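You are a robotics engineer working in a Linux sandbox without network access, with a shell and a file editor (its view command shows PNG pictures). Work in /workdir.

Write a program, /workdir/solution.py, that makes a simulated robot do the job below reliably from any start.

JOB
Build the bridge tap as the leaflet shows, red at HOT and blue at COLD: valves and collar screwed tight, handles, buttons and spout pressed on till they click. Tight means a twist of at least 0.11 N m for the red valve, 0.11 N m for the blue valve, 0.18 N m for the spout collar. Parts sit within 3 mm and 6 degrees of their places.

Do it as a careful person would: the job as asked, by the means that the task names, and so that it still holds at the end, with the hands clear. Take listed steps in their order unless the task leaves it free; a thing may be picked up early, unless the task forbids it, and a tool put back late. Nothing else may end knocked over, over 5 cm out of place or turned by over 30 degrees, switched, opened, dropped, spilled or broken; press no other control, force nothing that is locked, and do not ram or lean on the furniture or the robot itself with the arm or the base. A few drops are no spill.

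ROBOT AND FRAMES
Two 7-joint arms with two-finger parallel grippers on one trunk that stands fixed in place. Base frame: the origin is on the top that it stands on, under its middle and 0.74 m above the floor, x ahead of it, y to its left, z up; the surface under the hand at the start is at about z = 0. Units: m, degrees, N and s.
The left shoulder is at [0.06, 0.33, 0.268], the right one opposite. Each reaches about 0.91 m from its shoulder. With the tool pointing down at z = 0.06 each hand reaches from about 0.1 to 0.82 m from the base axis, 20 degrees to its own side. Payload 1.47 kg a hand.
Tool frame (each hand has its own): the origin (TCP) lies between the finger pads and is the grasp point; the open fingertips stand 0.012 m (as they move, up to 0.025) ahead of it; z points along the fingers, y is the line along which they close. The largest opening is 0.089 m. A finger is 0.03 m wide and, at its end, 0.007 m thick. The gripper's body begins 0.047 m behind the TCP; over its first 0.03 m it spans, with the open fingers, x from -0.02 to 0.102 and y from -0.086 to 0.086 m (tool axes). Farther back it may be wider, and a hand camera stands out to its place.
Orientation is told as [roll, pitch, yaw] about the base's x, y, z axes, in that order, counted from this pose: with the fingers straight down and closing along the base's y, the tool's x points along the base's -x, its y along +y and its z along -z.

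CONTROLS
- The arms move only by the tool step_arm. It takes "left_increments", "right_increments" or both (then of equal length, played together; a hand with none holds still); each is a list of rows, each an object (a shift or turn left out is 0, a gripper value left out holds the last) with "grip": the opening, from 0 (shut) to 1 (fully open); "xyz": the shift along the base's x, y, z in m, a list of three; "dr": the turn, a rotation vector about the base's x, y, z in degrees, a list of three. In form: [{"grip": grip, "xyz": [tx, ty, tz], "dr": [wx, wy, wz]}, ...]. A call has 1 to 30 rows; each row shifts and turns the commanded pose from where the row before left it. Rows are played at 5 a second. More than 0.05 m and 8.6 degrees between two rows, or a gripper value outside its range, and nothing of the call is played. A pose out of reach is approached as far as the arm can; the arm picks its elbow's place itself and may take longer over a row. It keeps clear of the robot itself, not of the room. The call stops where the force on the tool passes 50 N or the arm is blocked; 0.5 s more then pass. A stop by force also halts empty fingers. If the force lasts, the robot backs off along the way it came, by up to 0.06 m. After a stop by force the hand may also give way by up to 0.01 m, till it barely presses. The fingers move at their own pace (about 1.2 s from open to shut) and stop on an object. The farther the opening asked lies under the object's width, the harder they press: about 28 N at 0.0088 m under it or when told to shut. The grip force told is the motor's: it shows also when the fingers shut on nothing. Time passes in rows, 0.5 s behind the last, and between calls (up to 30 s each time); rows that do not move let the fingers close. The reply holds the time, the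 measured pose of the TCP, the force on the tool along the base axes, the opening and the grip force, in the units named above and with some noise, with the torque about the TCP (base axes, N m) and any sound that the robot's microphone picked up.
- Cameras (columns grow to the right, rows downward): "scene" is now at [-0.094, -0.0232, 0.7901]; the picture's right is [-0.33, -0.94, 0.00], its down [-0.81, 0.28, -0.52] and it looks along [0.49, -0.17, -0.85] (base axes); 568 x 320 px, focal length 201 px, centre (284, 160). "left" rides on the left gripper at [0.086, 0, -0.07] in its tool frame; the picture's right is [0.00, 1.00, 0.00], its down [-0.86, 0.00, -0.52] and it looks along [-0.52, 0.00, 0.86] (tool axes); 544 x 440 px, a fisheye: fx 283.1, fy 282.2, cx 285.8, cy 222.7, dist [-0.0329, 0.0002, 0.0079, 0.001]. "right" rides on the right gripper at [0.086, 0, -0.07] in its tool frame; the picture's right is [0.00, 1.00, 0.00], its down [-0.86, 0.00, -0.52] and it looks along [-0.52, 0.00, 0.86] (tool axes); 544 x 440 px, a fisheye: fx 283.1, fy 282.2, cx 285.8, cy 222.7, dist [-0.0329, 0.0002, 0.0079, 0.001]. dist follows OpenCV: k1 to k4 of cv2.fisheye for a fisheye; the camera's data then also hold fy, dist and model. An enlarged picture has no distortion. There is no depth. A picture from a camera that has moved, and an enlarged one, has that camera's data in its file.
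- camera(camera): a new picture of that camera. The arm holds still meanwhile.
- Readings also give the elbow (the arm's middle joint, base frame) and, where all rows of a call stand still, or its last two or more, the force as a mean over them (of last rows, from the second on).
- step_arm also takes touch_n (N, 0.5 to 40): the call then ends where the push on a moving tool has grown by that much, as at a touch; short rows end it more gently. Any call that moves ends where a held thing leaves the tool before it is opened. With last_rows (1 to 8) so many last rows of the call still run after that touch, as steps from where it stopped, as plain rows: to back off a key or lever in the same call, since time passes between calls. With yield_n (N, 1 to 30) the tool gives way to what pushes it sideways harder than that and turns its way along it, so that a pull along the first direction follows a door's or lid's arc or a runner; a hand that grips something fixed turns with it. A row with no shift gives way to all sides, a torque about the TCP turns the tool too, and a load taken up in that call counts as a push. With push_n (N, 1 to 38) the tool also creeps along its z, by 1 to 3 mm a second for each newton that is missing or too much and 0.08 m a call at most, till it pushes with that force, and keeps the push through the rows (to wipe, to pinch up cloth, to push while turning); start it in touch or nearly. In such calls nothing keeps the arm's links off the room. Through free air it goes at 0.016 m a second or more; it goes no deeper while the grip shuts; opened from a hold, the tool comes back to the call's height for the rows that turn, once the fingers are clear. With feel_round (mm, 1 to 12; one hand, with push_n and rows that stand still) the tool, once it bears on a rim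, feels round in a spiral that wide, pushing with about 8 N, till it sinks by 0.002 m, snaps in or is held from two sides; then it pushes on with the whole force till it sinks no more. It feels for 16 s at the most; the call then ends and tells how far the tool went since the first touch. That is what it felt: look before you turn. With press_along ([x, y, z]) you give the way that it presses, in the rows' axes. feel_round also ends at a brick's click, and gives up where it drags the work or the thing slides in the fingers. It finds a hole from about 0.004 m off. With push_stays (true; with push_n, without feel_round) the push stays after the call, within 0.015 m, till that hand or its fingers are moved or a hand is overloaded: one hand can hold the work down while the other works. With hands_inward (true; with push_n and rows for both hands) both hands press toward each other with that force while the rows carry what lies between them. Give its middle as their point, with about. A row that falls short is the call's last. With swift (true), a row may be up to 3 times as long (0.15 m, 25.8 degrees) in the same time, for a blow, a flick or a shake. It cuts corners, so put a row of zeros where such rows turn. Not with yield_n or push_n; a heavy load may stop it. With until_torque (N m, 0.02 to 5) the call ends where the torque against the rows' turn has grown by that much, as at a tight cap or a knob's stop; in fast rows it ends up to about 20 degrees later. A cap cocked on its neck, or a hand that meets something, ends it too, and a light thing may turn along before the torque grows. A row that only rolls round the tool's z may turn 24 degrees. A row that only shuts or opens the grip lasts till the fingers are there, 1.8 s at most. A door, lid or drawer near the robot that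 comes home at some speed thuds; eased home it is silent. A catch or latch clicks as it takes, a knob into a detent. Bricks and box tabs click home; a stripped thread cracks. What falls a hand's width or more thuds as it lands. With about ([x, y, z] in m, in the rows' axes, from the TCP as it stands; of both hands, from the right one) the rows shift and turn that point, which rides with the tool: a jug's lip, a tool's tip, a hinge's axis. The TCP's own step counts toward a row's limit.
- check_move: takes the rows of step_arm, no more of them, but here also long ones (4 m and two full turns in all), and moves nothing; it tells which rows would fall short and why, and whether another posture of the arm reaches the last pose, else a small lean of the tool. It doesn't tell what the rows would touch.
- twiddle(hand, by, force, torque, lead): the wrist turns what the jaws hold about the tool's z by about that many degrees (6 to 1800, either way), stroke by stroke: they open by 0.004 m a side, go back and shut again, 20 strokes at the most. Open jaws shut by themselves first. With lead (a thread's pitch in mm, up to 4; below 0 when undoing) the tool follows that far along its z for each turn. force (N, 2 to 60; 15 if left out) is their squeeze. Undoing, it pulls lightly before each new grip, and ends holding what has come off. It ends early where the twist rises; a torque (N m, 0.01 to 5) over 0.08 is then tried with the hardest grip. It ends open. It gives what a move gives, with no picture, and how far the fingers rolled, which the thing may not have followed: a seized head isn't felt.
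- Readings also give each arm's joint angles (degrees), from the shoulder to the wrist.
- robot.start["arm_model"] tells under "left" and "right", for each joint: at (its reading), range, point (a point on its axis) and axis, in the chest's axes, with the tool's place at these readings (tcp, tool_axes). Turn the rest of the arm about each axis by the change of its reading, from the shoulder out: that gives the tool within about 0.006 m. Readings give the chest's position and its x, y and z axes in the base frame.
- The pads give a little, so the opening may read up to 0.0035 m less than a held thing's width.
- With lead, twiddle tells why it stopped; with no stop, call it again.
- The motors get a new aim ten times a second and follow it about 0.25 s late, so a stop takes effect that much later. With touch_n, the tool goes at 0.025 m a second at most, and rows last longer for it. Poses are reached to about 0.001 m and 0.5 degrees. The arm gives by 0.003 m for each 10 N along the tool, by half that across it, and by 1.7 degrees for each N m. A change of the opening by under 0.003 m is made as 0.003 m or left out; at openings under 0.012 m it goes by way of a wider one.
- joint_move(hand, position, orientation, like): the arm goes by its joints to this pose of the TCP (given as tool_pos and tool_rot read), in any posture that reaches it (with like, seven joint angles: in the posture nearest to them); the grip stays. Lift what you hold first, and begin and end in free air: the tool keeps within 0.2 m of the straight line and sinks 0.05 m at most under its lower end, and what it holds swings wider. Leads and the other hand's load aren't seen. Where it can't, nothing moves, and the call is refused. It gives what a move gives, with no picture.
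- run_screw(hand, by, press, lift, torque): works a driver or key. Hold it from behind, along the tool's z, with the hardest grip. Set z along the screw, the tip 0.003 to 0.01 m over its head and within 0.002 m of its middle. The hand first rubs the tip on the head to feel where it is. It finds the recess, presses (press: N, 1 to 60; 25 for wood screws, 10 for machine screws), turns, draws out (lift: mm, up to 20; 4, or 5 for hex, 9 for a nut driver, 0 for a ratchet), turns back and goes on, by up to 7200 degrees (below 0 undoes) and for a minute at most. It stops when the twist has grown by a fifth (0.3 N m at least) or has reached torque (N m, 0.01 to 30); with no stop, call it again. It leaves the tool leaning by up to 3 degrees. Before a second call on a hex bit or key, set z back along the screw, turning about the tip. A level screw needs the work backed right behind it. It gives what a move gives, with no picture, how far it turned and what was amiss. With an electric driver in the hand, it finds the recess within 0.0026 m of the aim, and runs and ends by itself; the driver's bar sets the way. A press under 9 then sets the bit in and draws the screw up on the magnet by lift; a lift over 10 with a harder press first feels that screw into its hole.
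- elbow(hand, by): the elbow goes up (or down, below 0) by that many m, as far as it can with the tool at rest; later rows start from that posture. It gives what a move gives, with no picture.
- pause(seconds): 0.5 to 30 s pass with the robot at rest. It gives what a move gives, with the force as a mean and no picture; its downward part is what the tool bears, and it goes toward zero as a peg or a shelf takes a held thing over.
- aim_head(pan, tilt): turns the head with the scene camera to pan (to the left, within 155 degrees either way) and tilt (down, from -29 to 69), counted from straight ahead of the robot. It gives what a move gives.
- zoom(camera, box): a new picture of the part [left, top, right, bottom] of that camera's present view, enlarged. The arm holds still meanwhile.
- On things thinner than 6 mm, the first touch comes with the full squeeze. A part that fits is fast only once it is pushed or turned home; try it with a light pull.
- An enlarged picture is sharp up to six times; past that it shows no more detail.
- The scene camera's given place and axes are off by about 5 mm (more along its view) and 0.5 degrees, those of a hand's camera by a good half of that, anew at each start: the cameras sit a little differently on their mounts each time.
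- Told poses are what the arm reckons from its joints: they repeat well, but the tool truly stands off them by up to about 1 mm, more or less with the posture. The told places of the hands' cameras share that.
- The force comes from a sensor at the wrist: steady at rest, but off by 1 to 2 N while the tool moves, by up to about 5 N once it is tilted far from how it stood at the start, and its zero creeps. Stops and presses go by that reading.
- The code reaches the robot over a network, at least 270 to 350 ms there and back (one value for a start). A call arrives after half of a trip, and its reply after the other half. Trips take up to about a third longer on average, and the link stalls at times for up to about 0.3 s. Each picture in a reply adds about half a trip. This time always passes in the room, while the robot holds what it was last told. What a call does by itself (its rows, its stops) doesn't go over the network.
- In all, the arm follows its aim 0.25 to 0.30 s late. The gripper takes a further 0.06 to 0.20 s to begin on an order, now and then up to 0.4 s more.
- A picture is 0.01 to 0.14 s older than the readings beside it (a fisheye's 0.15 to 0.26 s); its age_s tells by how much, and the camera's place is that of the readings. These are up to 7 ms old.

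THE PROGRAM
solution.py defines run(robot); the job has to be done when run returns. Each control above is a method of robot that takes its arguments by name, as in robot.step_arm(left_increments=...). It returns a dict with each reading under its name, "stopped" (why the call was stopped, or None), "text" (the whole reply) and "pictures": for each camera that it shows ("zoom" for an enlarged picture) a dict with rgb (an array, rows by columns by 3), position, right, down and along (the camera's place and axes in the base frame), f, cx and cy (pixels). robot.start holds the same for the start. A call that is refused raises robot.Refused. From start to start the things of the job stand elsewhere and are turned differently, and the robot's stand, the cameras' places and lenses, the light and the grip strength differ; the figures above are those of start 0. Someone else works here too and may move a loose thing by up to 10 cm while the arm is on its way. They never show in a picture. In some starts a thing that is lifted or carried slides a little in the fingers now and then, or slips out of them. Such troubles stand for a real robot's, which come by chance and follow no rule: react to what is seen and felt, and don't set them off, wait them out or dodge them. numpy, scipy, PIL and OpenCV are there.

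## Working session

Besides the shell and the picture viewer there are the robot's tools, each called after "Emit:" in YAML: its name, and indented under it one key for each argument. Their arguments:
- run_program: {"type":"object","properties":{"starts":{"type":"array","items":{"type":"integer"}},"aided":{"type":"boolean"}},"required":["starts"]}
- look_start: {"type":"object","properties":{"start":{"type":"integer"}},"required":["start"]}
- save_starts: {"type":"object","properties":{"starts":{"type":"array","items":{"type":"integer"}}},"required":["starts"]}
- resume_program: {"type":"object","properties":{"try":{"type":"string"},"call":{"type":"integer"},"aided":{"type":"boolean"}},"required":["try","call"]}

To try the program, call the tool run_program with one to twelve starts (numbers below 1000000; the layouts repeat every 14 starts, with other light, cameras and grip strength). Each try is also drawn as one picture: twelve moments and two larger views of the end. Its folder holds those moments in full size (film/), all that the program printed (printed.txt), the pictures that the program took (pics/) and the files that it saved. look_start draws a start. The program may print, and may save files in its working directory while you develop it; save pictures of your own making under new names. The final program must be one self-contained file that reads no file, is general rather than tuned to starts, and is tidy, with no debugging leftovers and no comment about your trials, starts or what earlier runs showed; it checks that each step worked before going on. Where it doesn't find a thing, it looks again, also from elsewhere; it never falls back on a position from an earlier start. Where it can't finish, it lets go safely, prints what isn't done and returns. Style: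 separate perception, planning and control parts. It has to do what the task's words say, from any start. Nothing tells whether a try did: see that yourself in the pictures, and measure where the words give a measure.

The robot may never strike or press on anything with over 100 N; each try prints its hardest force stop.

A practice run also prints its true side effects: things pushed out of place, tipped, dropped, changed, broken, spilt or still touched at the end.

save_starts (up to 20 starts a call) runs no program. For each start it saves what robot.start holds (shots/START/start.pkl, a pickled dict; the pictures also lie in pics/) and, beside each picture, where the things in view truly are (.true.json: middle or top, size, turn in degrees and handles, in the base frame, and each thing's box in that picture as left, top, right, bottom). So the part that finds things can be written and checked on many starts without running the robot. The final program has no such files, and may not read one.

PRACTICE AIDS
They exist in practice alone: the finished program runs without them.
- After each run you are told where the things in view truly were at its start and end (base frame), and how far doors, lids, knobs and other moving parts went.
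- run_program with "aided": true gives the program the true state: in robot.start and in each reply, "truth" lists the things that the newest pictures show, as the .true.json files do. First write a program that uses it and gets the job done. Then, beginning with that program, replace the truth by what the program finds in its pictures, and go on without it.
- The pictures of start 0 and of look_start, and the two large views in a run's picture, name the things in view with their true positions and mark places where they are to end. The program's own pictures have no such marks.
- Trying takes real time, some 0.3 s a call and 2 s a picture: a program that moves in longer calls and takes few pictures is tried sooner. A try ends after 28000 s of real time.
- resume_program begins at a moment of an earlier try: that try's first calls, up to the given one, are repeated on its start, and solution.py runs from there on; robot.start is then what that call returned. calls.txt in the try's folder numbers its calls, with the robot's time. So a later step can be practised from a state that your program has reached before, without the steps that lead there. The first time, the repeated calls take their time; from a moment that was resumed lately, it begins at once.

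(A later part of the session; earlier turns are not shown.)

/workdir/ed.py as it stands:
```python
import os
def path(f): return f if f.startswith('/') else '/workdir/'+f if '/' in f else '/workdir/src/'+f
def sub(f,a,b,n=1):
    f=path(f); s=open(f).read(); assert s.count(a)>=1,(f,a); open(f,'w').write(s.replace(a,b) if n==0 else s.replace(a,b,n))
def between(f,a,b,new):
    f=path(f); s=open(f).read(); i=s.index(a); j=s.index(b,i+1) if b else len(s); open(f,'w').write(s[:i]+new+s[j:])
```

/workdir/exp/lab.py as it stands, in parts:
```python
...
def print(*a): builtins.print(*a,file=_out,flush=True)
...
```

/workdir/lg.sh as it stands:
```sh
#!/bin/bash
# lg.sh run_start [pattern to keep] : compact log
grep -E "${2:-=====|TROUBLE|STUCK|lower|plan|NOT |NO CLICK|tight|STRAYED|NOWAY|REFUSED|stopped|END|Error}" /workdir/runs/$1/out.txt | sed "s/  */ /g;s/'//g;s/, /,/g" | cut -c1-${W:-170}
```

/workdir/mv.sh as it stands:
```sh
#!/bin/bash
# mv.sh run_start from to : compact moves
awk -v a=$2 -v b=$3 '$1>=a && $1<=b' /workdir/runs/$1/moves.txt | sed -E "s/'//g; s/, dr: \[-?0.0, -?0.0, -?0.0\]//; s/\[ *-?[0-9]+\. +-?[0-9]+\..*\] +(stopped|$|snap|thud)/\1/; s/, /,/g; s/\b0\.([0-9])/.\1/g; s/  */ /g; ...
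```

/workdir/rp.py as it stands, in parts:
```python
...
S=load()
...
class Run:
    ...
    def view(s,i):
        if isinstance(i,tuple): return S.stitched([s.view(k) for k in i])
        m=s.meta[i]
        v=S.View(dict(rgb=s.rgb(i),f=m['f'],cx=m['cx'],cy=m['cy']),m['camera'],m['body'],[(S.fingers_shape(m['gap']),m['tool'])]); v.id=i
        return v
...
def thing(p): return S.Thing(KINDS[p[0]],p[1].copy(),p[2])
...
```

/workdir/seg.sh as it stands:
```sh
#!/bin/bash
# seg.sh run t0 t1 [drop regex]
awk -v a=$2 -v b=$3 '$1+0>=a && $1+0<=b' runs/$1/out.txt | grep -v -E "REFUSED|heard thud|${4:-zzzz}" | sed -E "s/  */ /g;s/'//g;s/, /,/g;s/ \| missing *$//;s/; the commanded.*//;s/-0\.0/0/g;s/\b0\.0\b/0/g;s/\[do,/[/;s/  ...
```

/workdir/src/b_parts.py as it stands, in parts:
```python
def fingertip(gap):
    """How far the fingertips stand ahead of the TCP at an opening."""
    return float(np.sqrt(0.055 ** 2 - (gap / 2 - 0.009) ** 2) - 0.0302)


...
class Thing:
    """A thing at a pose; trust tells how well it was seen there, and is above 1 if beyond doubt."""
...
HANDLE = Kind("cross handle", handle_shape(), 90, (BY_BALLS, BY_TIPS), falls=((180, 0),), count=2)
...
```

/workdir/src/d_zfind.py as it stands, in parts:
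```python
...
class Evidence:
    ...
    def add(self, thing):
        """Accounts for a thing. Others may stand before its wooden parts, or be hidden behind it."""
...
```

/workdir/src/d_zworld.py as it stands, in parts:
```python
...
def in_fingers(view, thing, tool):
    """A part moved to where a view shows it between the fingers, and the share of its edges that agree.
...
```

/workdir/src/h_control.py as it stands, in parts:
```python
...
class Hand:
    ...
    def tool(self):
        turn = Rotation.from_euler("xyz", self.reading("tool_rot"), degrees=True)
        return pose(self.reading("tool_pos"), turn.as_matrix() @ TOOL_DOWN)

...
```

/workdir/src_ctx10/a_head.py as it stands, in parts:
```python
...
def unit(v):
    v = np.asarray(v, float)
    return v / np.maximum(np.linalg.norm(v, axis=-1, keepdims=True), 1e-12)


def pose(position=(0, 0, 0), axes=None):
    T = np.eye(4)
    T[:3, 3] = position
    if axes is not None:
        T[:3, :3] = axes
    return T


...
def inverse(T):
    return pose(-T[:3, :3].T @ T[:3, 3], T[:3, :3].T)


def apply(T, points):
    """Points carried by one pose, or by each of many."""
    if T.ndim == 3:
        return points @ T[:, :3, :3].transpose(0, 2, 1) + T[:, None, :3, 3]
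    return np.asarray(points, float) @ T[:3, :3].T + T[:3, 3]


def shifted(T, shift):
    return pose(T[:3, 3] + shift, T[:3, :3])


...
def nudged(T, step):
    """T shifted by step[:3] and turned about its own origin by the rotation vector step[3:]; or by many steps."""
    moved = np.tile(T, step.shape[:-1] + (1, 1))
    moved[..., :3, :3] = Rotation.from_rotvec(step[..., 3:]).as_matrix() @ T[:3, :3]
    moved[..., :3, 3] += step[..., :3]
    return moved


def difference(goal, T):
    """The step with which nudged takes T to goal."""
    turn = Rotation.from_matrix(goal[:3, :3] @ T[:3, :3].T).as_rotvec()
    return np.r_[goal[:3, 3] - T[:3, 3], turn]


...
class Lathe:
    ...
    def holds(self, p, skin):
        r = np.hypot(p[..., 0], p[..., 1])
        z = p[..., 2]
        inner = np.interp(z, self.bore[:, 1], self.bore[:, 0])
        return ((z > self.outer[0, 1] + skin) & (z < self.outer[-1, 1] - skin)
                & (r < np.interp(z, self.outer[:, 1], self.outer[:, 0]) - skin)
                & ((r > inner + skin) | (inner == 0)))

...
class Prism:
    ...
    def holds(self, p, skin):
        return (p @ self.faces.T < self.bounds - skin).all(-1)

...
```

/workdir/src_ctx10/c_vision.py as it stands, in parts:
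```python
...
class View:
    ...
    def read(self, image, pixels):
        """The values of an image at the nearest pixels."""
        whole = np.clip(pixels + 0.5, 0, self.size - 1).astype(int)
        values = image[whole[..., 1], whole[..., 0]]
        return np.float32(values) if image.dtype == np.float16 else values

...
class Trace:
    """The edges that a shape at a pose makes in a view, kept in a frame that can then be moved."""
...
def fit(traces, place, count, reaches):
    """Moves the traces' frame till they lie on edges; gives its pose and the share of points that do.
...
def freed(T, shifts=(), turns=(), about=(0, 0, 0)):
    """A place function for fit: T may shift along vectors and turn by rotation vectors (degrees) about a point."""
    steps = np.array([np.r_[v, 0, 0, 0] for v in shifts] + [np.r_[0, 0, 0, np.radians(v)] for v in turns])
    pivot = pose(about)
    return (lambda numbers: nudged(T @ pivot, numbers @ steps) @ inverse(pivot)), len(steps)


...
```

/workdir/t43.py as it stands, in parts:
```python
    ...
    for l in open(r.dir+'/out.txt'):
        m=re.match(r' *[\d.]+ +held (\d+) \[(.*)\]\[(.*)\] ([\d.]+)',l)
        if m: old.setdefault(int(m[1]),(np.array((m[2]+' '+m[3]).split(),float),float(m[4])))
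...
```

```bash
cd /workdir && for s in 2 5; do echo "== $s"; W=175 ./lg.sh 032_start$s "INJECT|LOCATED|TROUBLE [^i]|STUCK|NO PLAN|DRAG|NOT |STRAYED|NOWAY|END|Error|swivel|let go|RELAY|stopped"; done
```

```text
== 2
 79.6 plan [119.1 11.4 12.2] tilt 90 right RELAY>90 cost 0.9 gap 79.0 lean 16/95 2.6s
 117.5 let go [374.0 -158.3 11.9] tilt 90 lowest -0.1
 135.2 LOCATED red valve [376.3 -155.4 12.2] tilt 89 truth ([-0.3 -2.6 -0.2],90)
 302.2 plan [179.8 77.5 12.0] tilt 90 right RELAY>90 cost 1.0 gap 79.0 lean 0/90 5.1s
 353.7 let go [373.8 -157.8 10.5] tilt 90 lowest -1.6
 368.5 LOCATED blue valve [374.0 -154.0 12.0] tilt 91 truth ([0.0 -2.0 0.0],90)
 577.4 INJECT low valve shroud [388.7 -441.7 93.0]
 619.2 LOCATED valve shroud [189.7 -573.1 15.5] tilt 0 truth ([-0.7 0.1 0.5],0)
 739.2 LOCATED valve shroud [407.2 -345.4 15.5] tilt 180 truth ([-1.2 -1.6 0.5],180)
 739.2 plan [407.2 -345.4 15.5] tilt 180 right RELAY>90 cost 2.5 gap 49.5 lean 30/150 12.2s
 778.0 INJECT carry valve shroud [372.6 -238.2 70.0]
 840.6 LOCATED valve shroud [375.5 -349.3 15.5] tilt 180 truth None
 840.6 plan [375.5 -349.3 15.5] tilt 180 left RELAY>90 cost 2.8 gap 49.5 lean 30/150 11.8s
 906.1 let go [373.8 -139.4 19.5] tilt 90 lowest 0.0
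 942.6 LOCATED valve shroud [375.7 -137.6 18.9] tilt 93 truth ([0.3 -1.4 -0.9],90)
1014.6 stopped 547 stopped in row 5 (left hand): the held thing left the tool; the commanded pose is now the measured one
1014.6 TROUBLE the cross handle slipped out of the fingers [do,bring,pick,glide,move,play,checked] call 547
1048.8 LOCATED cross handle [201.3 194.3 11.0] tilt 0 truth ([1.7 -0.3 -0.0],0)
1163.6 LOCATED cross handle [383.5 33.3 11.0] tilt 0 truth ([-0.5 -0.3 -0.0],0)
1182.0 stopped 647 stopped in row 5 (right hand): the held thing left the tool; the commanded pose is now the measured one
1182.0 TROUBLE the cross handle slipped out of the fingers [do,bring,pick,glide,move,play,checked] call 647
1217.1 LOCATED cross handle [402.4 29.9 11.0] tilt 0 truth ([-0.4 -1.9 0.0],0)
1241.2 INJECT carry cross handle [517.8 39.5 214.3]
1325.7 LOCATED cross handle [325.3 211.2 11.0] tilt 0 truth ([1.7 -0.2 -0.0],0)
1325.7 plan [325.3 211.2 11.0] tilt 0 left RELAY>0 cost 0.9 gap 71.7 lean 15/15 1.3s
1366.2 let go [374.2 -158.3 11.7] tilt 0 lowest 0.6
1404.2 LOCATED cross handle [372.3 -158.5 11.0] tilt 0 truth ([1.7 0.5 -0.0],0)
1530.8 INJECT carry red index button [397.1 -56.9 130.0]
1577.1 LOCATED red index button [344.3 -106.1 8.7] tilt 48 truth ([1.7 0.1 0.3],48)
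1667.3 stopped 929 stopped in row 6 (left hand): the force on the tool passed its limit at 50 N (the readings are from after the stop); the commanded pose is now the measured 
1698.8 TROUBLE the red index button at HOT did not click [do,press] call 951
1749.0 TROUBLE the red index button at HOT did not click [do,press] call 985
1833.3 TROUBLE the red index button at HOT did not click [do,press] call 1042
1883.2 TROUBLE the red index button at HOT did not click [do,press] call 1076
1932.0 TROUBLE the red index button at HOT does not sit right [do,review,reset,insert,check] call 1107
1986.2 TROUBLE the red index button at HOT did not click [do,press] call 1144
2036.8 TROUBLE the red index button at HOT did not click [do,press] call 1178
2083.0 TROUBLE the red index button at HOT does not sit right [do,review,reset,insert,check] call 1207
2096.2 END troubles 9 MB [622,312] cpu 190
== 5
 437.6 INJECT low valve shroud [2.3 -540.8 94.0]
 486.5 LOCATED valve shroud [54.7 -175.9 15.5] tilt 0 truth ([1.3 -0.1 0.5],0)
 754.8 TROUBLE the valve shroud was not found [do,bring,locate] call 430
 942.1 TROUBLE the valve shroud was not found [do,bring,locate] call 550
1128.3 TROUBLE the valve shroud was not found [do,bring,locate] call 662
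1309.4 TROUBLE the valve shroud was not found [do,bring,locate] call 777
1351.5 NOWAY [ 70. 4. -1. 136. 50. 38. -106.] [ 83. -24. 39. 150. -3. 23. 35.] 7.2s [0.03 0.0127]
1576.0 TROUBLE the valve shroud was not found [do,bring,locate] call 923
1640.3 NOWAY [ 45. 8. 7. 110. 23. 82. -136.] [148. 32. -37. 85. -10. 82. 116.] 14.4s [0.0275 0.0087]
1663.1 NOWAY [-67. -15. -2. 105. -1. 88. 1.] [127. -14. 10. 151. -20. 68. 148.] 17.6s [0.03 0.03]
1818.1 TROUBLE the valve shroud was not found [do,bring,locate] call 1039
1972.5 TROUBLE the valve shroud was not found [do,bring,locate] call 1128
2009.9 NOWAY [ 72. 13. -1. 120. 34. 62. -129.] [129. 11. 3. 125. -43. 51. 116.] 12.1s [0.03 0.03]
2220.4 TROUBLE the valve shroud was not found [do,bring,locate] call 1262
2465.0 TROUBLE the valve shroud was not found [do,bring,locate] call 1402
2476.5 END troubles 9 MB [622,351] cpu 553
```

```bash
cd /workdir && W=150 ./seg.sh 032_start2 1577 1840 "heard"; ./mv.sh 032_start2 905 950 | cut -c1-200
```

```text
1577.1 reconsider [134,135,136] red index button tilt 0 -> (tilt 48,[344.3 -106.1 8.7],1.50) 
1577.1 LOCATED red index button [344.3 -106.1 8.7] tilt 48 truth ([1.7 0.1 0.3],48)
1577.1 plan [344.3 -106.1 8.7] tilt 48 right direct cost 1.8 gap 31.0 lean 3/45 
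1598.1 reconsider [137] red index button tilt 48 -> (tilt 48,[346.2 -104.2 8.7],1.50) 
1598.1 again [1.9 2.0 0][0.5 0.5 0.7]
1606.5 held 138 [-2.0 0 0.4][0 -1.4 0] 0.72
1606.5 picked gap 0.0188 27.8
1615.1 held 139 [-0.2 -0.1 1.2][-0.2 4.3 0.2] 0.66
1615.1 align 139 [1.1 1.3] -> [229.7 -158.3] yaw 0.10 rise 0.5 share 0.70
1617.5 held 140 [-1.9 -0.1 2.1][0 0 0] 0.62
1617.5 align 140 [0 -0.2] -> [229.7 -158.6] yaw 0.11 rise 0.5 share 0.76
1634.0 lower r steps 8 foot [229.7 -158.3 170.7] off [-0.2 -0.2 2.2] F [ 0.5 -0.4 8.9]
1643.4 align 141 [0.3 0.1] -> [230.0 -158.5] yaw 0.13 rise 0.5 share 0.69
1643.4 on_seat 141 [0 0 2.0][0 0 0] 0.52 0.38
1663.2 align 142 [-1.6 -0.8] -> [228.4 -159.4] yaw 0.13 rise 0.2 share 0.68
1663.2 on_seat 142 [0.1 0 2.2][0 0.1 0] 0.63 0.19
1667.3 stopped 929 stopped in row 6 (left hand): the force on the tool passed its limit at 50 N (the readings are from after the stop)
1697.3 NO CLICK from z [212.4] by [0.4 1.0 -0.2]
1698.8 align 143 [0.1 -0.2] -> [228.5 -159.6] yaw 0.11 rise 0.3 share 0.70
1698.8 on_seat 143 [0.1 0 2.0][0 0.1 0] 0.63 0.21
1698.8 TROUBLE the red index button at HOT did not click [press] call 951
1707.8 align 144 [-0.3 -0.2] -> [228.2 -159.8] yaw 0.11 rise 0.2 share 0.67
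1707.8 on_seat 144 [0.1 0 2.0][-0.1 0.1 0] 0.65 0.22
1713.3 align 145 [0.1 0.1] -> [228.3 -159.7] yaw 0.10 rise 0.2 share 0.73
1713.3 on_seat 145 [0 0 0.7][0.1 0 0] 0.63 0.23
1747.5 NO CLICK from z [212.4] by [0.1 0.6 -0.1]
1749.0 align 146 [0.1 -0.4] -> [228.4 -160.1] yaw 0.10 rise 0.2 share 0.76
1749.0 on_seat 146 [0 0 0.9][0 0 0] 0.63 0.21
1749.0 TROUBLE the red index button at HOT did not click [press] call 985
1757.8 align 147 [-0.1 0] -> [228.3 -160.1] yaw 0.09 rise 0 share 0.71
1757.8 on_seat 147 [0 0 0.7][-0.1 0 0] 0.65 0.22
1757.8 plan [228.3 -160.0 175.5] tilt 0 left direct cost 0.3 gap 31.0 lean 0/0 
1772.0 held 148 [-0.8 -0.2 2.6][0 -2.8 0] 0.57
1772.0 picked gap 0.02 27.7
1777.0 held 149 [-1.2 0 1.7][0 0.5 0] 0.52
1777.0 align 149 [0.1 0] -> [228.4 -160.1] yaw 0.08 rise 0.3 share 0.75
1779.3 held 150 [-3.6 0.1 -0.8][0 -23.2 0] 0.45
1779.3 held 151 [-1.2 0 1.7][0.1 1.2 0] 0.61
1779.3 align 150 [0.1 0.3] -> [228.4 -159.8] yaw 0.07 rise 0.6 share 0.74
1784.5 lower l steps 0 foot [228.2 -160.2 167.9] off [0.3 0.3 -0.6] F [ 0.1 -0. 0.2]
1792.3 align 152 [-0.1 -0.1] -> [228.3 -160.0] yaw 0.06 rise 0.4 share 0.73
1792.3 on_seat 152 [0 0 -2.1][0 0 0] 0.57 0.19
1797.6 align 153 [0.2 -0.4] -> [228.5 -160.4] yaw 0.06 rise 0.4 share 0.73
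1797.6 on_seat 153 [0 0 -1.7][0.1 0 0] 0.55 0.20
1831.8 NO CLICK from z [212.6] by [1.0 -0.2 -0.3]
1833.3 align 154 [-0.1 0] -> [228.4 -160.4] yaw 0.04 rise 0 share 0.74
1833.3 on_seat 154 [0 0 1.2][0.1 0 0] 0.63 0.24
1833.3 TROUBLE the red index button at HOT did not click [press] call 1042
905 1625.1 step r (3,{xyz: [-.0002,-.0002,-.0006]}) | [.2408,-.1495,.2034] [-.5,-48.0,-139.4] lag [.2 .4 2.8][.0 .0 -.1] F [-.8,-.8,9.8] M [-.15,.2,.07] .0188 27.8 
906 1626.5 step r (3,{xyz: [-.0003,-.0003,.0006]}) | [.2407,-.1496,.2034] [-.6,-47.8,-139.3] lag [.4 .6 2.2][.2 -.1 -.0] F [.4,1.0,6.2] M [-.07,.14,.04] .0188 28.1 
907 1628.0 step r (3,{xyz: [-.0001,.0,-.0008]}) | [.2408,-.1496,.2034] [-.6,-47.8,-139.3] lag [.6 .6 3.1][.2 -.1 -.0] F [-.2,.8,9.3] M [-.08,.15,.05] .0188 27.7 
908 1629.5 step r (3,{xyz: [-.0002,.0,.0004]}) | [.2407,-.1495,.2034] [-.4,-47.8,-139.5] lag [.7 .7 2.7][.1 -.1 -.1] F [1.5,-.1,9.2] M [-.12,.1,.05] .0188 28.3 
909 1631.0 step r (3,{xyz: [.0001,-.0002,.0004]}) | [.2407,-.1496,.2034] [-.6,-47.8,-139.3] lag [.5 .8 2.3][.2 -.1 -.0] F [.5,1.0,6.3] M [-.06,.12,.04] .0188 27.7 
910 1632.5 step r (3,{xyz: [-.0001,.0,-.0008]}) | [.2406,-.1495,.2034] [-.4,-47.8,-139.5] lag [.5 .8 3.1][.1 -.1 -.1] F [1.5,-.2,8.9] M [-.12,.11,.06] .0188 27.8 
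911 1634.0 step r (3,{xyz: [.0001,-.0002,.0002]}) | [.2408,-.1495,.2034] [-.6,-47.8,-139.3] lag [.6 1.0 2.9][.2 -.1 -.0] F [.1,.8,9.2] M [-.1,.16,.06] .0188 27.8 
912 1635.5 step r (3,{xyz: [.0006,.001,.0029]}) | [.2407,-.1496,.2034] [-.5,-47.9,-139.4] lag [-.1 -.1 .0][.1 -.0 -.1] F [.5,.5,.4] M [-.08,.09,.05] .0188 27.6 
913 1637.4 step r (2,{grip: .2117}) | [.2408,-.1496,.2033] [-.4,-47.9,-139.4] lag [.0 -.1 -.1][.1 -.1 -.0] F [.7,.6,.0] M [-.08,.07,.06] .0188 .0 
914 1638.6 step r (2,{grip: .2455}) | [.2408,-.1496,.2033] [-.4,-47.9,-139.4] lag [.0 -.1 -.1][.1 -.1 -.0] F [.7,.6,-.1] M [-.08,.09,.05] .0216 .0 
915 1640.1 step r (2,{grip: .3491}) | [.2408,-.1496,.2032] [-.4,-47.9,-139.4] lag [.0 -.1 -.2][.1 -.1 -.0] F [.7,.6,.0] M [-.07,.08,.05] .0308 .1 
916 1642.0 step r (5,{xyz: [.0016,.0013,.0046]}) {touch_n: 7} | [.2488,-.1432,.2267] [-.4,-47.8,-139.4] lag [.2 -.2 .5][.1 -.1 -.0] F [.8,.5,.1] M [-.07,.09,.03] .0308 .1 
917 1643.4 step r (2,{xyz: [.0039,.0033,.0114]}) | [.2565,-.1364,.2493] [-.5,-47.8,-139.4] lag [.1 .0 .2][.2 -.1 -.1] F [.7,.3,-.1] M [-.07,.1,.02] .0308 .0 
919 1647.2 join r 
920 1649.2 join r 
921 1652.0 join r 
922 1653.9 step r (1,{}) | [-.1103,-.6944,.3979] [.2,1.8,65.1] lag [-.5 -.2 -.2][.3 .1 .1] F [1.2,.0,.2] M [-.01,.18,.03] .0308 .0 
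923 1655.4 step l (1,{grip: .0}) | [.3894,.5604,.3977] [-.2,2.1,-145.0] lag [-.0 .0 -.3][.2 .0 .0] F [.2,.3,-.9] M [-.03,.0,.01] .0 22.1 
924 1658.4 join l 
925 1661.3 join l 
926 1663.2 step l (1,{}) | [.2295,-.1588,.2583] [.1,.0,138.8] lag [-.5 -.3 .5][-.1 .1 .1] F [.5,.1,-.5] M [-.01,.05,.01] .0 22.7 
928 1665.3 step l (2,{xyz: [-.0008,-.0004,-.0175]}) | [.228,-.1593,.2228] [.1,.0,138.9] lag [-.4 .1 .0][-.1 .1 .2] F [.2,.2,-.6] M [-.02,.01,.01] .0 22.4 
929 1667.3 step l (8,{xyz: [.0,.0,-.0029]}) {touch_n: 4} | [.2284,-.16,.2124] [.1,.2,138.9] lag [-.0 -.6 12.6][-.2 -.1 .2] F [.3,-.1,1.2] M [-.02,.02,.01] .0 .1 ROW 6 (left:  passed its limit at 50 N 
930 1668.8 step l (3,{xyz: [-.0,-.0,-.003]}) | [.2283,-.1602,.2124] [.2,.3,138.9] lag [-.1 -.8 3.0][-.3 -.1 .2] F [-.3,1.6,4.7] M [.03,.02,.02] .0 .0 
931 1670.3 step l (3,{xyz: [-.0001,.0003,-.003]}) | [.2283,-.1601,.2123] [.2,.4,138.8] lag [-.0 -1.0 5.9][-.4 -.2 .1] F [-1.6,3.0,9.0] M [.07,.03,.03] .0 .1 
932 1671.9 step l (3,{xyz: [-.0002,.0005,-.003]}) | [.2281,-.1601,.2122] [.3,.6,138.9] lag [.0 -1.5 8.8][-.6 -.3 .2] F [-1.5,4.0,13.2] M [.11,.01,.03] .0 .1 
933 1673.4 step l (3,{xyz: [-.0001,.0006,-.0015]}) | [.228,-.1602,.2122] [.2,.7,138.9] lag [.0 -2.2 10.3][-.6 -.4 .2] F [-1.6,5.1,15.0] M [.13,.01,.03] .0 .1 
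934 1674.9 step l (3,{xyz: [-.0001,.0008,-.0015]}) | [.2281,-.1601,.212] [.3,.8,138.9] lag [.2 -2.9 11.6][-.8 -.4 .2] F [-2.4,5.0,17.5] M [.14,.01,.04] .0 .0 
935 1676.3 step l (3,{xyz: [-.0003,.0007,-.0015]}) | [.2281,-.16,.212] [.4,1.0,138.9] lag [.5 -3.5 13.1][-1.0 -.5 .2] F [-1.5,4.6,18.6] M [.13,-.01,.03] .0 .1 
936 1677.8 step l (3,{xyz: [-.0001,.0006,-.0015]}) | [.2282,-.1598,.212] [.5,1.1,138.9] lag [.7 -3.9 14.6][-1.1 -.5 .2] F [-1.8,3.5,19.7] M [.1,-.01,.03] .0 .0 
937 1679.3 step l (3,{xyz: [-.0002,.0004,-.0015]}) | [.2281,-.1598,.2119] [.5,1.3,138.9] lag [.8 -4.3 16.0][-1.2 -.6 .2] F [-1.1,3.1,22.1] M [.1,-.05,.03] .0 .0 
938 1680.8 step l (3,{xyz: [-.0001,.0003,-.0015]}) | [.2281,-.1598,.2119] [.5,1.3,138.9] lag [.9 -4.6 17.5][-1.2 -.6 .2] F [-1.2,3.8,23.8] M [.1,-.05,.03] .0 .0 
939 1682.3 step l (3,{xyz: [-.0001,.0004,-.0015]}) | [.229,-.1591,.2117] [.5,1.4,139.0] lag [1.9 -4.3 18.8][-1.3 -.7 .3] F [-1.4,5.5,26.6] M [.12,-.04,.06] .0 .0 
940 1683.8 step l (3,{xyz: [-.0006,.0003,-.0015]}) | [.2286,-.1594,.2118] [.5,1.5,139.0] lag [2.1 -4.9 20.4][-1.4 -.8 .3] F [-.8,4.9,28.0] M [.1,-.07,.03] .0 .1 
941 1685.3 step l (3,{xyz: [-.0003,.0004,-.0015]}) | [.228,-.1596,.2117] [.6,1.8,139.0] lag [1.8 -5.5 21.8][-1.6 -1.0 .2] F [-.5,4.1,29.9] M [.13,-.12,.03] .0 .1 
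942 1686.8 step l (3,{xyz: [.0001,.0004,-.0015]}) | [.2281,-.1596,.2117] [.6,1.7,138.9] lag [1.8 -5.9 23.3][-1.6 -.9 .1] F [-1.8,5.4,32.0] M [.16,-.08,.03] .0 .1 
943 1688.3 step l (3,{xyz: [-.0002,.0005,-.0015]}) | [.2288,-.1588,.2116] [.7,1.9,139.1] lag [2.7 -5.6 24.7][-1.8 -1.0 .3] F [-1.0,6.0,34.1] M [.16,-.09,.07] .0 .1 
944 1689.8 step l (3,{xyz: [-.0004,.0002,-.0015]}) | [.2279,-.1599,.2117] [.7,2.0,139.0] lag [2.2 -6.9 26.3][-1.8 -1.0 .2] F [-.9,6.0,35.8] M [.17,-.14,.03] .0 .1 
945 1691.3 step l (3,{xyz: [.0001,.0008,-.0015]}) | [.2279,-.1597,.2116] [.7,2.2,139.0] lag [2.1 -7.5 27.7][-2.0 -1.2 .2] F [-1.2,5.8,38.2] M [.18,-.13,.06] .0 .1 
946 1692.8 step l (3,{xyz: [.0,.0006,-.0015]}) | [.229,-.1583,.2113] [.8,2.2,139.1] lag [3.2 -6.8 28.9][-2.0 -1.1 .3] F [-.9,6.9,39.5] M [.15,-.08,.09] .0004 .6 
947 1694.3 step l (3,{xyz: [-.0005,.0001,-.0015]}) | [.2289,-.1583,.2113] [.8,2.2,139.2] lag [3.6 -6.9 30.4][-2.0 -1.1 .4] F [-.4,7.8,41.3] M [.18,-.12,.13] .0004 .3 
948 1695.8 step l (3,{xyz: [-.0004,.0002,-.0015]}) | [.2288,-.1584,.2113] [.8,2.3,139.2] lag [3.9 -7.2 31.9][-2.1 -1.2 .4] F [-1.0,9.3,44.3] M [.22,-.11,.14] .0 .2 
949 1697.3 step l (3,{xyz: [.0039,-.0072,.0319]}) | [.2288,-.159,.2122] [.2,.3,138.8] lag [.0 -.6 .9][-.3 -.1 .1] F [-.3,.2,1.8] M [-.01,.0,.01] .0 .0 
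950 1698.8 step l (3,{xyz: [-.0001,-.0003,.0155]}) | [.2282,-.1596,.2576] [.2,.2,138.8] lag [-.2 -.2 -.2][-.3 -.0 .1] F [.3,.5,-.9] M [-.05,.02,.0] .0 .1 
```

```bash
cd /workdir && export OMP_NUM_THREADS=1 OPENBLAS_NUM_THREADS=1 && python3 rp.py 032_start2 140 141 142 145 148 150 -p; sed -n 1,92p src/b_parts.py | grep -A12 -E "def (button|handle)_shape"
```

```text
def handle_shape():
    ball = [(5.65 * np.cos(a), 24.2 + 5.65 * np.sin(a)) for a in np.radians([-35, -10, 10, 30, 50, 70, 89])]
    arms = [Lathe([(3.6, 9), (3.6, 20)] + ball, sides=24,
                  place=turned(UP, 90 * k) @ pose((0, 0, 0.012), spin((0, 1, 0), 90))) for k in range(4)]
    return Shape([Lathe([(10, 0), (10, 22)], [(6.3, 0), (4.5, 1.8), (4.5, 11), (0, 11), (0, 16), (6.3, 16), (6.3, 20.75), (7.6, 22)])] + arms)


def button_shape(colour):
    return Shape([Lathe([(4.7, 0), (5.7, 1.3), (5.7, 5.6)], colour="brass"),
                  Lathe([(9.2, 5.6), (9.2, 13.6), (7.95, 15.5)], colour=colour)])


def shroud_shape():
    return Shape([Lathe([(19.6, 0), (19.6, 3), (18.5, 5.5), (18.5, 20.8), (16.9, 26), (14, 29.5), (9, 31)],
                        [(14.6, 0), (14.6, 19), (13, 22.5), (4.7, 27.5), (4.7, 31)])])


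def bush_shape():
    return Shape([Lathe([(12.6, 0), (12.6, 15.5), (14.7, 15.5), (14.7, 25)], [(9.3, 0), (9.3, 23.8), (10.5, 25)],
                        colour="white")])
```

View /workdir/m.png

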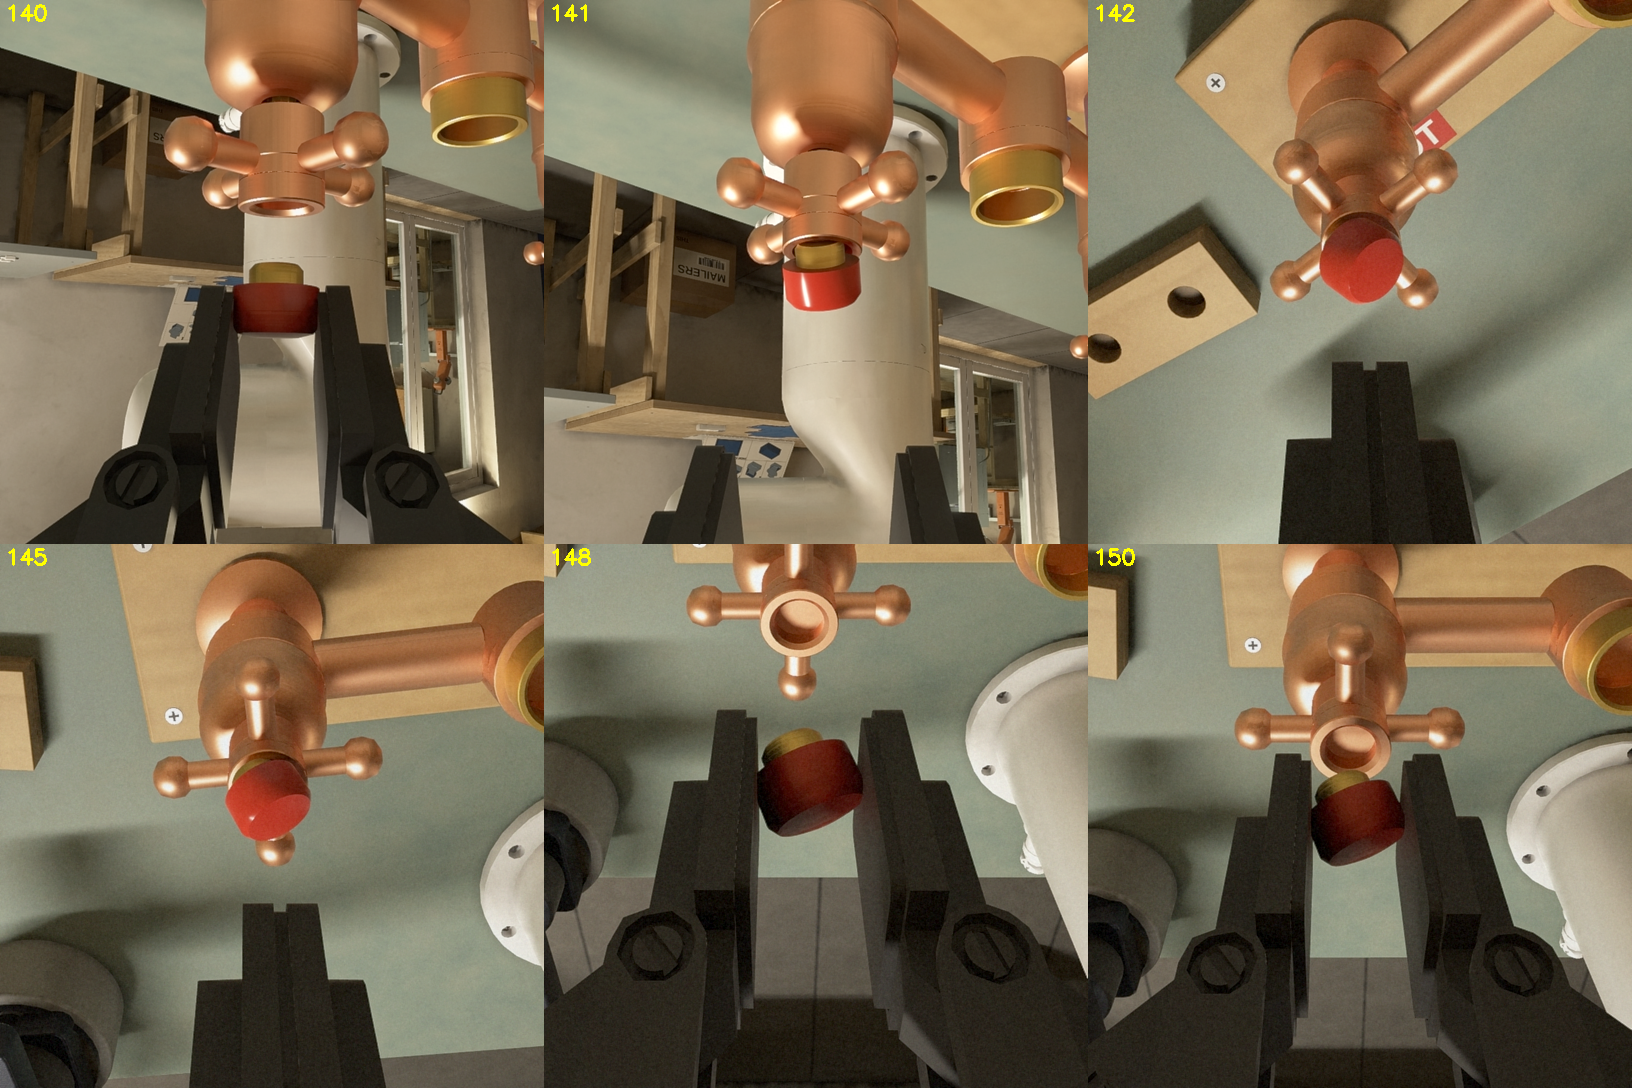

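```bash
cd /workdir && ls runs/032_start2/pics | head -8; ls runs/032_start2; for s in 031_start30 031_start31 031_start37 031_start40 031_start48 031_start52 032_start1 032_start3; do awk '/=====/{on=($0~/button/)} on' runs/$s/out.txt | grep -E "=====| held|lower|STUCK|pressed|NO CLICK" | sed -E 's/ +/ /g; s/^ ?[0-9.]+ //; s/-0\.0/0/g; s/===== (red|blue).*/\n\1/; s/held [0-9]+ //; s/foot \[[^]]*\]//; s/F \[.*//;s/ by .*//' | tr '\n' ' ' | sed -E 's/ (red|blue) /\n\1 /g'; echo; done
```

```text
000_left.json
000_left.png
000_right.json
000_right.png
000_scene.json
000_scene.png
013_zoom.json
013_zoom.png
calls.txt
film
film.png
log.pkl
moves.txt
out.txt
pics
printed.txt
solution.py

red [0.2 -0.1 -0.8][0 -0.9 0.0] 0.79 [-0.5 0.0 0.4][0 -0.4 0.0] 0.75 [0.4 0.0 -0.4][0.0 0 0.0] 0.79 lower l steps 0  off [-1.1 0.5 0.0]  pressed from z [208.2] 
blue [-0.3 -0.1 0.3][0 -1.2 0.0] 0.79 [-0.1 0.1 1.4][0 -0.2 0.0] 0.80 [0 0 0.1][0 -0.1 0.0] 0.80 lower l steps 0  off [0.8 0.6 -0.3]  pressed from z [208.0] 

red [-0.1 0 -0.3][0.0 -0.9 0.0] 0.79 [0.0 0.0 0][0.0 0.1 0.0] 0.80 [-0.3 0.0 0.2][0.0 -0.1 0.0] 0.79 lower l steps 0  off [-0.1 1.2 0.0]  pressed from z [208.3] 
blue [-0.4 0.1 0][0 -0.6 0] 0.78 [0.0 0 -0.1][0.0 -0.1 0] 0.76 [0 0.0 0.1][0.0 0.1 0] 0.82 lower r steps 2  off [0.1 -0.6 -0.7]  pressed from z [208.0] 

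red [0.7 0.0 0][0 -0.7 0] 0.82 [-1.6 0 1.4][0 -0.5 0] 0.77 [0.1 0.0 -0.1][0 -0.3 0] 0.72 lower l steps 0  off [-0.4 0.1 -1.2]  pressed from z [207.7] 
blue [-1.5 -0.1 0.1][0.0 -0.7 0] 0.82 [-0.2 0 0.1][-0.1 0 0] 0.79 [-0.3 0.0 0.3][0 -0.2 0] 0.81 lower r steps 0  off [-0.2 0.9 -0.6]  pressed from z [208.1] 

red [-1.3 0 0][0 -0.2 0.0] 0.79 [-1.0 0 0.9][0.0 -0.4 0.0] 0.81 [-0.4 -0.1 0.3][0.0 -0.4 0.0] 0.75 lower l steps 3  off [0.8 1.3 -1.5]  pressed from z [208.0] 
blue [-1.8 -0.1 1.3][0.0 -1.3 0.0] 0.75 [-0.4 0.0 0.4][0 -0.6 0.0] 0.79 [-1.2 0 1.1][0.0 -0.4 0.0] 0.82 lower l steps 8  off [1.0 0.3 1.2]  pressed from z [211.6] 

red [0.7 0 0.4][0 -0.5 0] 0.74 [-0.1 0.0 0.1][0 0.2 0.0] 0.76 [0.0 0.1 0.0][0.0 0.1 0.0] 0.74 lower r steps 1  off [-1.1 -0.4 -0.9]  pressed from z [207.9] 
blue [0.7 0 1.1][0.0 -0.5 0.0] 0.75 [0.1 0.1 -0.2][0 0.0 0.0] 0.70 [-0.2 0 0.2][0.0 0 0.0] 0.78 lower r steps 0  off [-0.3 0.3 -0.8]  pressed from z [208.0] 

red [-0.7 0.1 1.1][0.0 -1.2 0] 0.76 [0.2 0 -0.3][0.0 -0.2 0] 0.79 [0 0 0.1][0.0 0.1 0] 0.81 lower l steps 0  off [-0.2 0.1 -1.5]  pressed from z [207.7] 
blue [-0.4 0 1.0][0.0 -0.6 0.0] 0.74 [-0.4 0.1 0.3][0 -0.3 0.0] 0.82 [-0.4 0.0 0.3][0.0 -0.3 0.0] 0.81 lower l steps 0  off [0.0 0.3 -2.0]  pressed from z [207.7] 

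red [-1.9 0 1.9][0.0 -1.6 0.0] 0.80 [0.1 0.1 -0.3][0.0 -0.7 0] 0.78 [0.1 0 -0.1][0.0 0 0.0] 0.79 lower l steps 0  off [0.5 -0.6 -0.2]  pressed from z [208.0] 
blue [0.5 0.0 -0.2][0.0 -1.0 0] 0.81 [0.1 0.0 0.1][0 0.2 0.0] 0.65 [0.2 0 -0.2][0.0 0.8 0.0] 0.66 [0.2 0.0 -0.2][0 0.5 0.0] 0.73 lower r steps 0  off [-0.7 0.4 0.9]  pressed from z [207.8] 

red [-1.0 0.0 0.5][0.0 -0.4 0] 0.79 [-0.3 0.0 0.3][0 -0.1 0] 0.77 [-0.9 0.1 1.0][0 -0.1 0] 0.79 lower l steps 0  off [0.1 -0.4 0.4]  pressed from z [208.2] 
blue [1.9 0.0 -0.6][0.0 -0.8 0.0] 0.85 pressed from z [208.5] 
```

```bash
cd /workdir && export OMP_NUM_THREADS=1 OPENBLAS_NUM_THREADS=1 && python3 - <<'E'
from ed import *
between('d_zworld.py','def in_fingers','class World:','''def in_fingers(view, thing, tool):
    """A part moved to where a view shows it between the fingers, and the share of its edges that agree.

    It has most likely kept its pose, but it may have slid and swung about the pads, and rolled a little.
    The smaller it is, the less its size in the picture tells of how far away it is.
    """
    kind, shape, (x, y, z), guesses = thing.kind, thing.kind.shape, tool[:3, :3].T, []
    pads = pose(apply(tool, (0, 0, fingertip(kind.holds[0].width) - 0.01)))
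    sight, rolls = unit(pads[:3, 3] - view.eye), (0, -6, 6, -12, 12) if kind is HANDLE else (0,)
    slides = np.array(list(itertools.product(range(-6, 7), range(-8, 9), range(-1, 2)))) * (0.0015, 0.0015, 0.06)
    motions = nudged(pads, np.c_[slides[:, :2] @ (x, z), np.outer(slides[:, 2], y)]) @ inverse(pads)
    shifts = (np.cross(y, sight) * 0.002, y * 0.0005, sight * min(2.5 * shape.radius ** 2, 0.002))

    def fitted(T):
        turns = [y * 3, x * (2 if kind is HANDLE else 0.7), z * 0.7] + [T[:3, 2] * 10] * (kind.period == 60)
        for reaches in ((0.002, 0.0012), (0.0012, 0.0008, 0.0005)):
            trace = Trace(view, shape, T)
            T, share = fit([trace], *freed(T, shifts, turns, apply(inverse(T), pads[:3, 3])), reaches)
        step = difference(T @ pose(shape.middle), thing.place @ pose(shape.middle))
        unlikely = (0.003 * min(np.degrees(np.linalg.norm(step[3:])), 25) + 3 * min(np.linalg.norm(step[:3]), 0.012)
                    + 0.3 / shape.radius * min(abs(step[:3] @ sight), 0.003))
        return trace.support(T, 0.0004).mean() + 0.3 * share - unlikely if len(trace) else 0.0, share, T

    for swing, roll in itertools.product(range(-60, 61, 10), rolls):
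        T = nudged(pads, np.r_[0, 0, 0, np.radians(swing * y + roll * x)]) @ inverse(pads) @ thing.place
        trace, unlikely = Trace(view, shape, T, most=120), 0.003 * min(np.hypot(swing, roll), 25)
        if len(trace) >= 20:
            support = trace.support(motions @ T, 0.0006).mean(1) - np.linalg.norm(slides * (6, 6, 0.1), axis=1)
            guesses.append((support.max() - unlikely, motions[support.argmax()] @ T))
    starts = [thing.place] + [T for _, T in sorted(guesses, key=lambda guess: -guess[0])[:4]]
    best = max(map(fitted, starts), key=lambda found: found[0])
    off = (best[2] @ pose(shape.middle))[:3, 3] - thing.middle
    deeper = [fitted(shifted(best[2], sight * depth)) for depth in (-0.0025, 0.0025, -off @ sight)]
    _, share, T = max([best, *deeper], key=lambda found: found[0])
    return Thing(kind, T), share


''')
E
./mk.sh; cat > t47.py <<'E'
from rp import *
import time
np.set_printoptions(precision=1,suppress=True)
only=os.environ.get('ONLY','')
for name in sys.argv[1:]:
    r=Run(name); seqs=[]; 
    L=open(r.dir+'/out.txt').read().split('\n'); first=set(); olds={}
    for a,b in zip(L,L[1:]):
        m=re.match(r' *[\d.]+ +held (\d+) \[(.*)\]\[(.*)\] ([\d.]+)',a)
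        if m: olds.setdefault(int(m[1]),(np.array((m[2]+' '+m[3]).split(),float),float(m[4])))
        if m and 'picked' in b: first.add(int(m[1]))
    for e in r.events:
        if e['kind']!='held': continue
        if e['view'] in first or not seqs: seqs.append([])
        seqs[-1].append(e)
    for seq in seqs:
        if not re.search(only,seq[0]['thing'][0]): continue
        load=None; out=[]
        for e in seq:
            v=r.view(e['view']); tool=v.screens[0][1]; th=thing(e['thing'])
            if load is None: load=l0=S.inverse(tool)@th.place
            new,sh=S.in_fingers(v,S.Thing(th.kind,tool@load),tool)
            if sh>0.5: load=S.inverse(tool)@new.place
            out.append('%.2f/%.2f'%(olds[e['view']][1],sh))
        M=S.pose(th.kind.shape.middle); D=lambda T: (S.difference(T@M,l0@M)*np.repeat((1000,57.3),3))[[0,2,4]]
        o=sum(olds[e['view']][0] for e in seq if olds[e['view']][1]>0.5)
        print(name[-2:],seq[0]['view'],th.kind.name[-6:],'old',(o+np.zeros(6))[[0,2,4]],'new',(S.difference(load,l0)*np.repeat((1000,57.3),3))[[0,2,4]],' '.join(out[:4]),flush=True)
E
(ONLY='button|bush' python3 t47.py 031_start{30,31,37,40,48} 032_start2 > o1.txt &  ONLY='button|bush' python3 t47.py 031_start52 032_start{1,3} 030_start{32,36,41,40} > o2.txt; wait); cat o1.txt o2.txt
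```

```text
30 75 button old [ 0.1 -0.8 -1.3] new [-0.4 -0.3 -1.5] 0.79/0.72 0.75/0.75 0.79/0.75
30 83 button old [-0.4  1.8 -1.5] new [ 0.5  0.9 -0.9] 0.79/0.78 0.80/0.76 0.80/0.71
30 91 n bush old [-1.1  1.2 -1.1] new [-0.4  0.6 -0.8] 0.79/0.73 0.80/0.78 0.78/0.77
31 76 button old [-0.4 -0.1 -0.9] new [-0.4 -0.1 -1. ] 0.79/0.78 0.80/0.79 0.79/0.80
31 84 button old [-0.4  0.  -0.6] new [-0.3 -0.1 -0.7] 0.78/0.79 0.76/0.75 0.82/0.83
31 92 n bush old [-2.4  1.2 -0.8] new [-2.4  1.2 -0.7] 0.77/0.76 0.81/0.81 0.78/0.79
37 81 button old [-0.8  1.3 -1.5] new [ 0.1  0.4 -1. ] 0.82/0.82 0.77/0.79 0.72/0.74
37 89 button old [-2.   0.5 -0.9] new [-0.9 -0.7 -0.7] 0.82/0.80 0.79/0.84 0.81/0.80
37 97 n bush old [-2.2 -1.6  0.9] new [-2.4 -1.4  0.8] 0.76/0.76 0.82/0.80 0.83/0.82
40 78 button old [-2.7  1.2 -1. ] new [-0.7 -0.6 -0.2] 0.79/0.76 0.81/0.79 0.75/0.78
40 86 button old [-3.4  2.8 -2.3] new [-2.4  1.9 -2. ] 0.75/0.84 0.79/0.81 0.82/0.79
40 95 n bush old [-3.8  0.8 -0.8] new [-4.1  1.  -1. ] 0.81/0.81 0.80/0.78 0.84/0.82
48 64 button old [ 0.6  0.5 -0.2] new [ 0.6  0.6 -0.2] 0.74/0.74 0.76/0.75 0.74/0.74
48 72 button old [ 0.6  1.1 -0.5] new [ 0.8  0.9 -0.5] 0.75/0.75 0.70/0.70 0.78/0.78
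48 80 n bush old [-1.9  2.1 -0.4] new [-1.8  1.9 -0.4] 0.82/0.82 0.83/0.81 0.84/0.84
t2 130 button old [ 2.9 -1.6 -0.8] new [ 1.4  0.1 -0.6] 0.87/0.75
t2 138 button old [-4.1  3.7  2.9] new [-1.  -0.6 -1.4] 0.72/0.68 0.66/0.68 0.62/0.63
t2 148 button old [-3.2  6.  -1.1] new [ -4.8  -1.8 -41.1] 0.57/0.53 0.52/0.58 0.45/0.53 0.61/0.55
t2 159 button old [ -3.3  -1.  -30.6] new [ -3.7  -0.8 -30.5] 0.58/0.54 0.60/0.61 0.52/0.50
t2 170 button old [ -4.9  -1.7 -39.7] new [ -5.6  -2.5 -45.8] 0.55/0.56 0.65/0.57 0.56/0.55
52 61 button old [-0.5  0.9 -1.3] new [ 0.1  0.3 -1. ] 0.76/0.73 0.79/0.80 0.81/0.79
52 69 button old [-1.2  1.6 -1.2] new [ 0.1  0.3 -1. ] 0.74/0.69 0.82/0.79 0.81/0.81
52 77 n bush old [-0.7  0.5 -0.6] new [-0.5  0.3 -0.7] 0.79/0.79 0.75/0.77 0.71/0.70
t1 150 button old [-1.7  1.5 -2.3] new [-0.2  0.2 -1.5] 0.80/0.75 0.78/0.71 0.79/0.74
t1 158 button old [ 0.5 -0.2 -1. ] new [-0.   0.2 -1.5] 0.81/0.89
t1 178 button old [ 0.5 -0.3  1.5] new [ 0.4 -0.3  2.3] 0.65/0.65 0.66/0.68 0.73/0.77
t1 186 n bush old [-1.8  1.1 -1. ] new [-1.9  1.2 -1. ] 0.80/0.80
t1 193 n bush old [-0.1  1.1 -2.9] new [ 0.4  0.3 -3.3] 0.64/0.61 0.60/0.57
t1 200 n bush old [-0.6  1.3  0.8] new [-0.2  1.2 -0.9] 0.71/0.67 0.62/0.66 0.66/0.70
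t3 128 button old [-2.2  1.8 -0.6] new [-0.3 -0.  -0.2] 0.79/0.82 0.77/0.70 0.79/0.70
t3 136 button old [ 1.9 -0.6 -0.8] new [ 1.3 -0.  -0.8] 0.85/0.83
t3 142 n bush old [-0.2  0.4 -1.1] new [-0.1  0.3 -1.1] 0.83/0.84
t3 155 n bush old [ 2. -2. -2.] new [ 1.8 -1.9 -2.2] 0.69/0.70 0.54/0.53
t3 162 n bush old [-2.5  1.3 -0.2] new [-1.9  0.8 -1.1] 0.70/0.70 0.60/0.59 0.59/0.54
32 70 button old [-1.5  4.5 -2.1] new [-0.2  3.7 -0.7] 0.70/0.81 0.66/0.72 0.69/0.69
32 78 button old [ 0.6 -0.3 -1. ] new [ 0.2  0.3 -0.4] 0.64/0.71
32 83 button old [-1.4  1.4  0. ] new [0.5 0.2 1.6] 0.50/0.63 0.49/0.55 0.54/0.55 0.45/0.45
32 93 button old [-1.2  2.4 -0.6] new [ 0.4  0.8 -1.1] 0.56/0.62 0.58/0.56 0.54/0.59
32 106 n bush old [-0.8  0.4 -0.5] new [-0.3  0.1 -0.2] 0.77/0.77 0.73/0.71 0.79/0.77 0.69/0.73
36 83 button old [-1.7  1.7 -1.4] new [0.1 0.2 0. ] 0.67/0.70 0.79/0.72 0.82/0.80
36 95 button old [ 0.1 -0.2 -0.3] new [ 0.4  0.1 -3.1] 0.62/0.74 0.58/0.69
36 99 button old [-1.   1.3  0.2] new [ 0.1 -0.2 -1.3] 0.66/0.72 0.72/0.74
36 103 button old [-0.8  1.5  1.4] new [ 0.4  0.1 -1.9] 0.67/0.70 0.63/0.73
36 107 button old [-0.1 -0.1 -0.4] new [ 0.2  0.  -3.4] 0.59/0.73 0.58/0.75
36 111 button old [-1.6  1.4  0.6] new [ 0.  -0.4 -3.7] 0.57/0.74 0.64/0.75
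36 115 button old [-1.   1.2  1. ] new [ 0.1 -0.1 -1.8] 0.67/0.72 0.64/0.74
36 119 button old [-1.   2.9  0.8] new [ 1.   0.7 -2.5] 0.65/0.73 0.68/0.72
36 123 button old [-1.4  1.7  0.4] new [ 0.4  0.1 -3. ] 0.51/0.71
36 124 button old [-0.3  0.5  0.3] new [ 0.2  0.  -2.1] 0.65/0.56
36 128 button old [-0.2 -0.2 -0.7] new [-0.  -0.1 -2.4] 0.56/0.72 0.61/0.65
36 132 button old [-2.3  2.   0.9] new [-0.2 -0.4 -2. ] 0.75/0.74 0.73/0.70
36 136 button old [-1.1  1.6  1.3] new [ 0.3  0.  -1.8] 0.63/0.65 0.68/0.70
36 140 button old [-1.5  1.9  0.3] new [ 0.3 -0.1 -3.4] 0.56/0.75 0.66/0.72
36 144 button old [-0.3  1.3 -0.9] new [ 0.5  0.3 -2.7] 0.55/0.78 0.45/0.72
36 148 button old [-1.8  1.9 -0.8] new [-0.1 -0.2 -1.1] 0.71/0.72 0.71/0.71
36 152 button old [-1.1  1.5  1.3] new [ 0.2 -0.1 -1.5] 0.65/0.70 0.70/0.74
36 156 button old [-2.   2.5  0.2] new [ 0.2 -0.1 -2.9] 0.64/0.74
36 161 button old [-1.8  1.5 -4.1] new [ 0.1  0.2 -0.3] 0.72/0.81 0.70/0.74 0.74/0.67
36 169 n bush old [-2.   1.7 -1.3] new [-2.1  1.6 -1.3] 0.73/0.70 0.75/0.76 0.73/0.74
41 83 button old [ 1.1 -0.1 -1.9] new [ 2.2 -1.1 -1. ] 0.80/0.83 0.77/0.76 0.75/0.73
41 91 button old [-1.8  0.6 -1.2] new [-0.6 -0.5 -0.7] 0.80/0.86 0.82/0.80 0.78/0.82
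41 99 n bush old [-1.3 -2.8 -1.3] new [-1.2 -2.8 -1.3] 0.74/0.73 0.78/0.78 0.80/0.78 0.78/0.78
40 107 button old [-1.9  1.  -1.3] new [-0.4 -0.3 -0.2] 0.66/0.80 0.77/0.80 0.82/0.80
40 115 button old [-3.4  2.5 -4. ] new [-2.1  1.6 -1.7] 0.56/0.65 0.72/0.65 0.52/0.82 0.67/0.84
```

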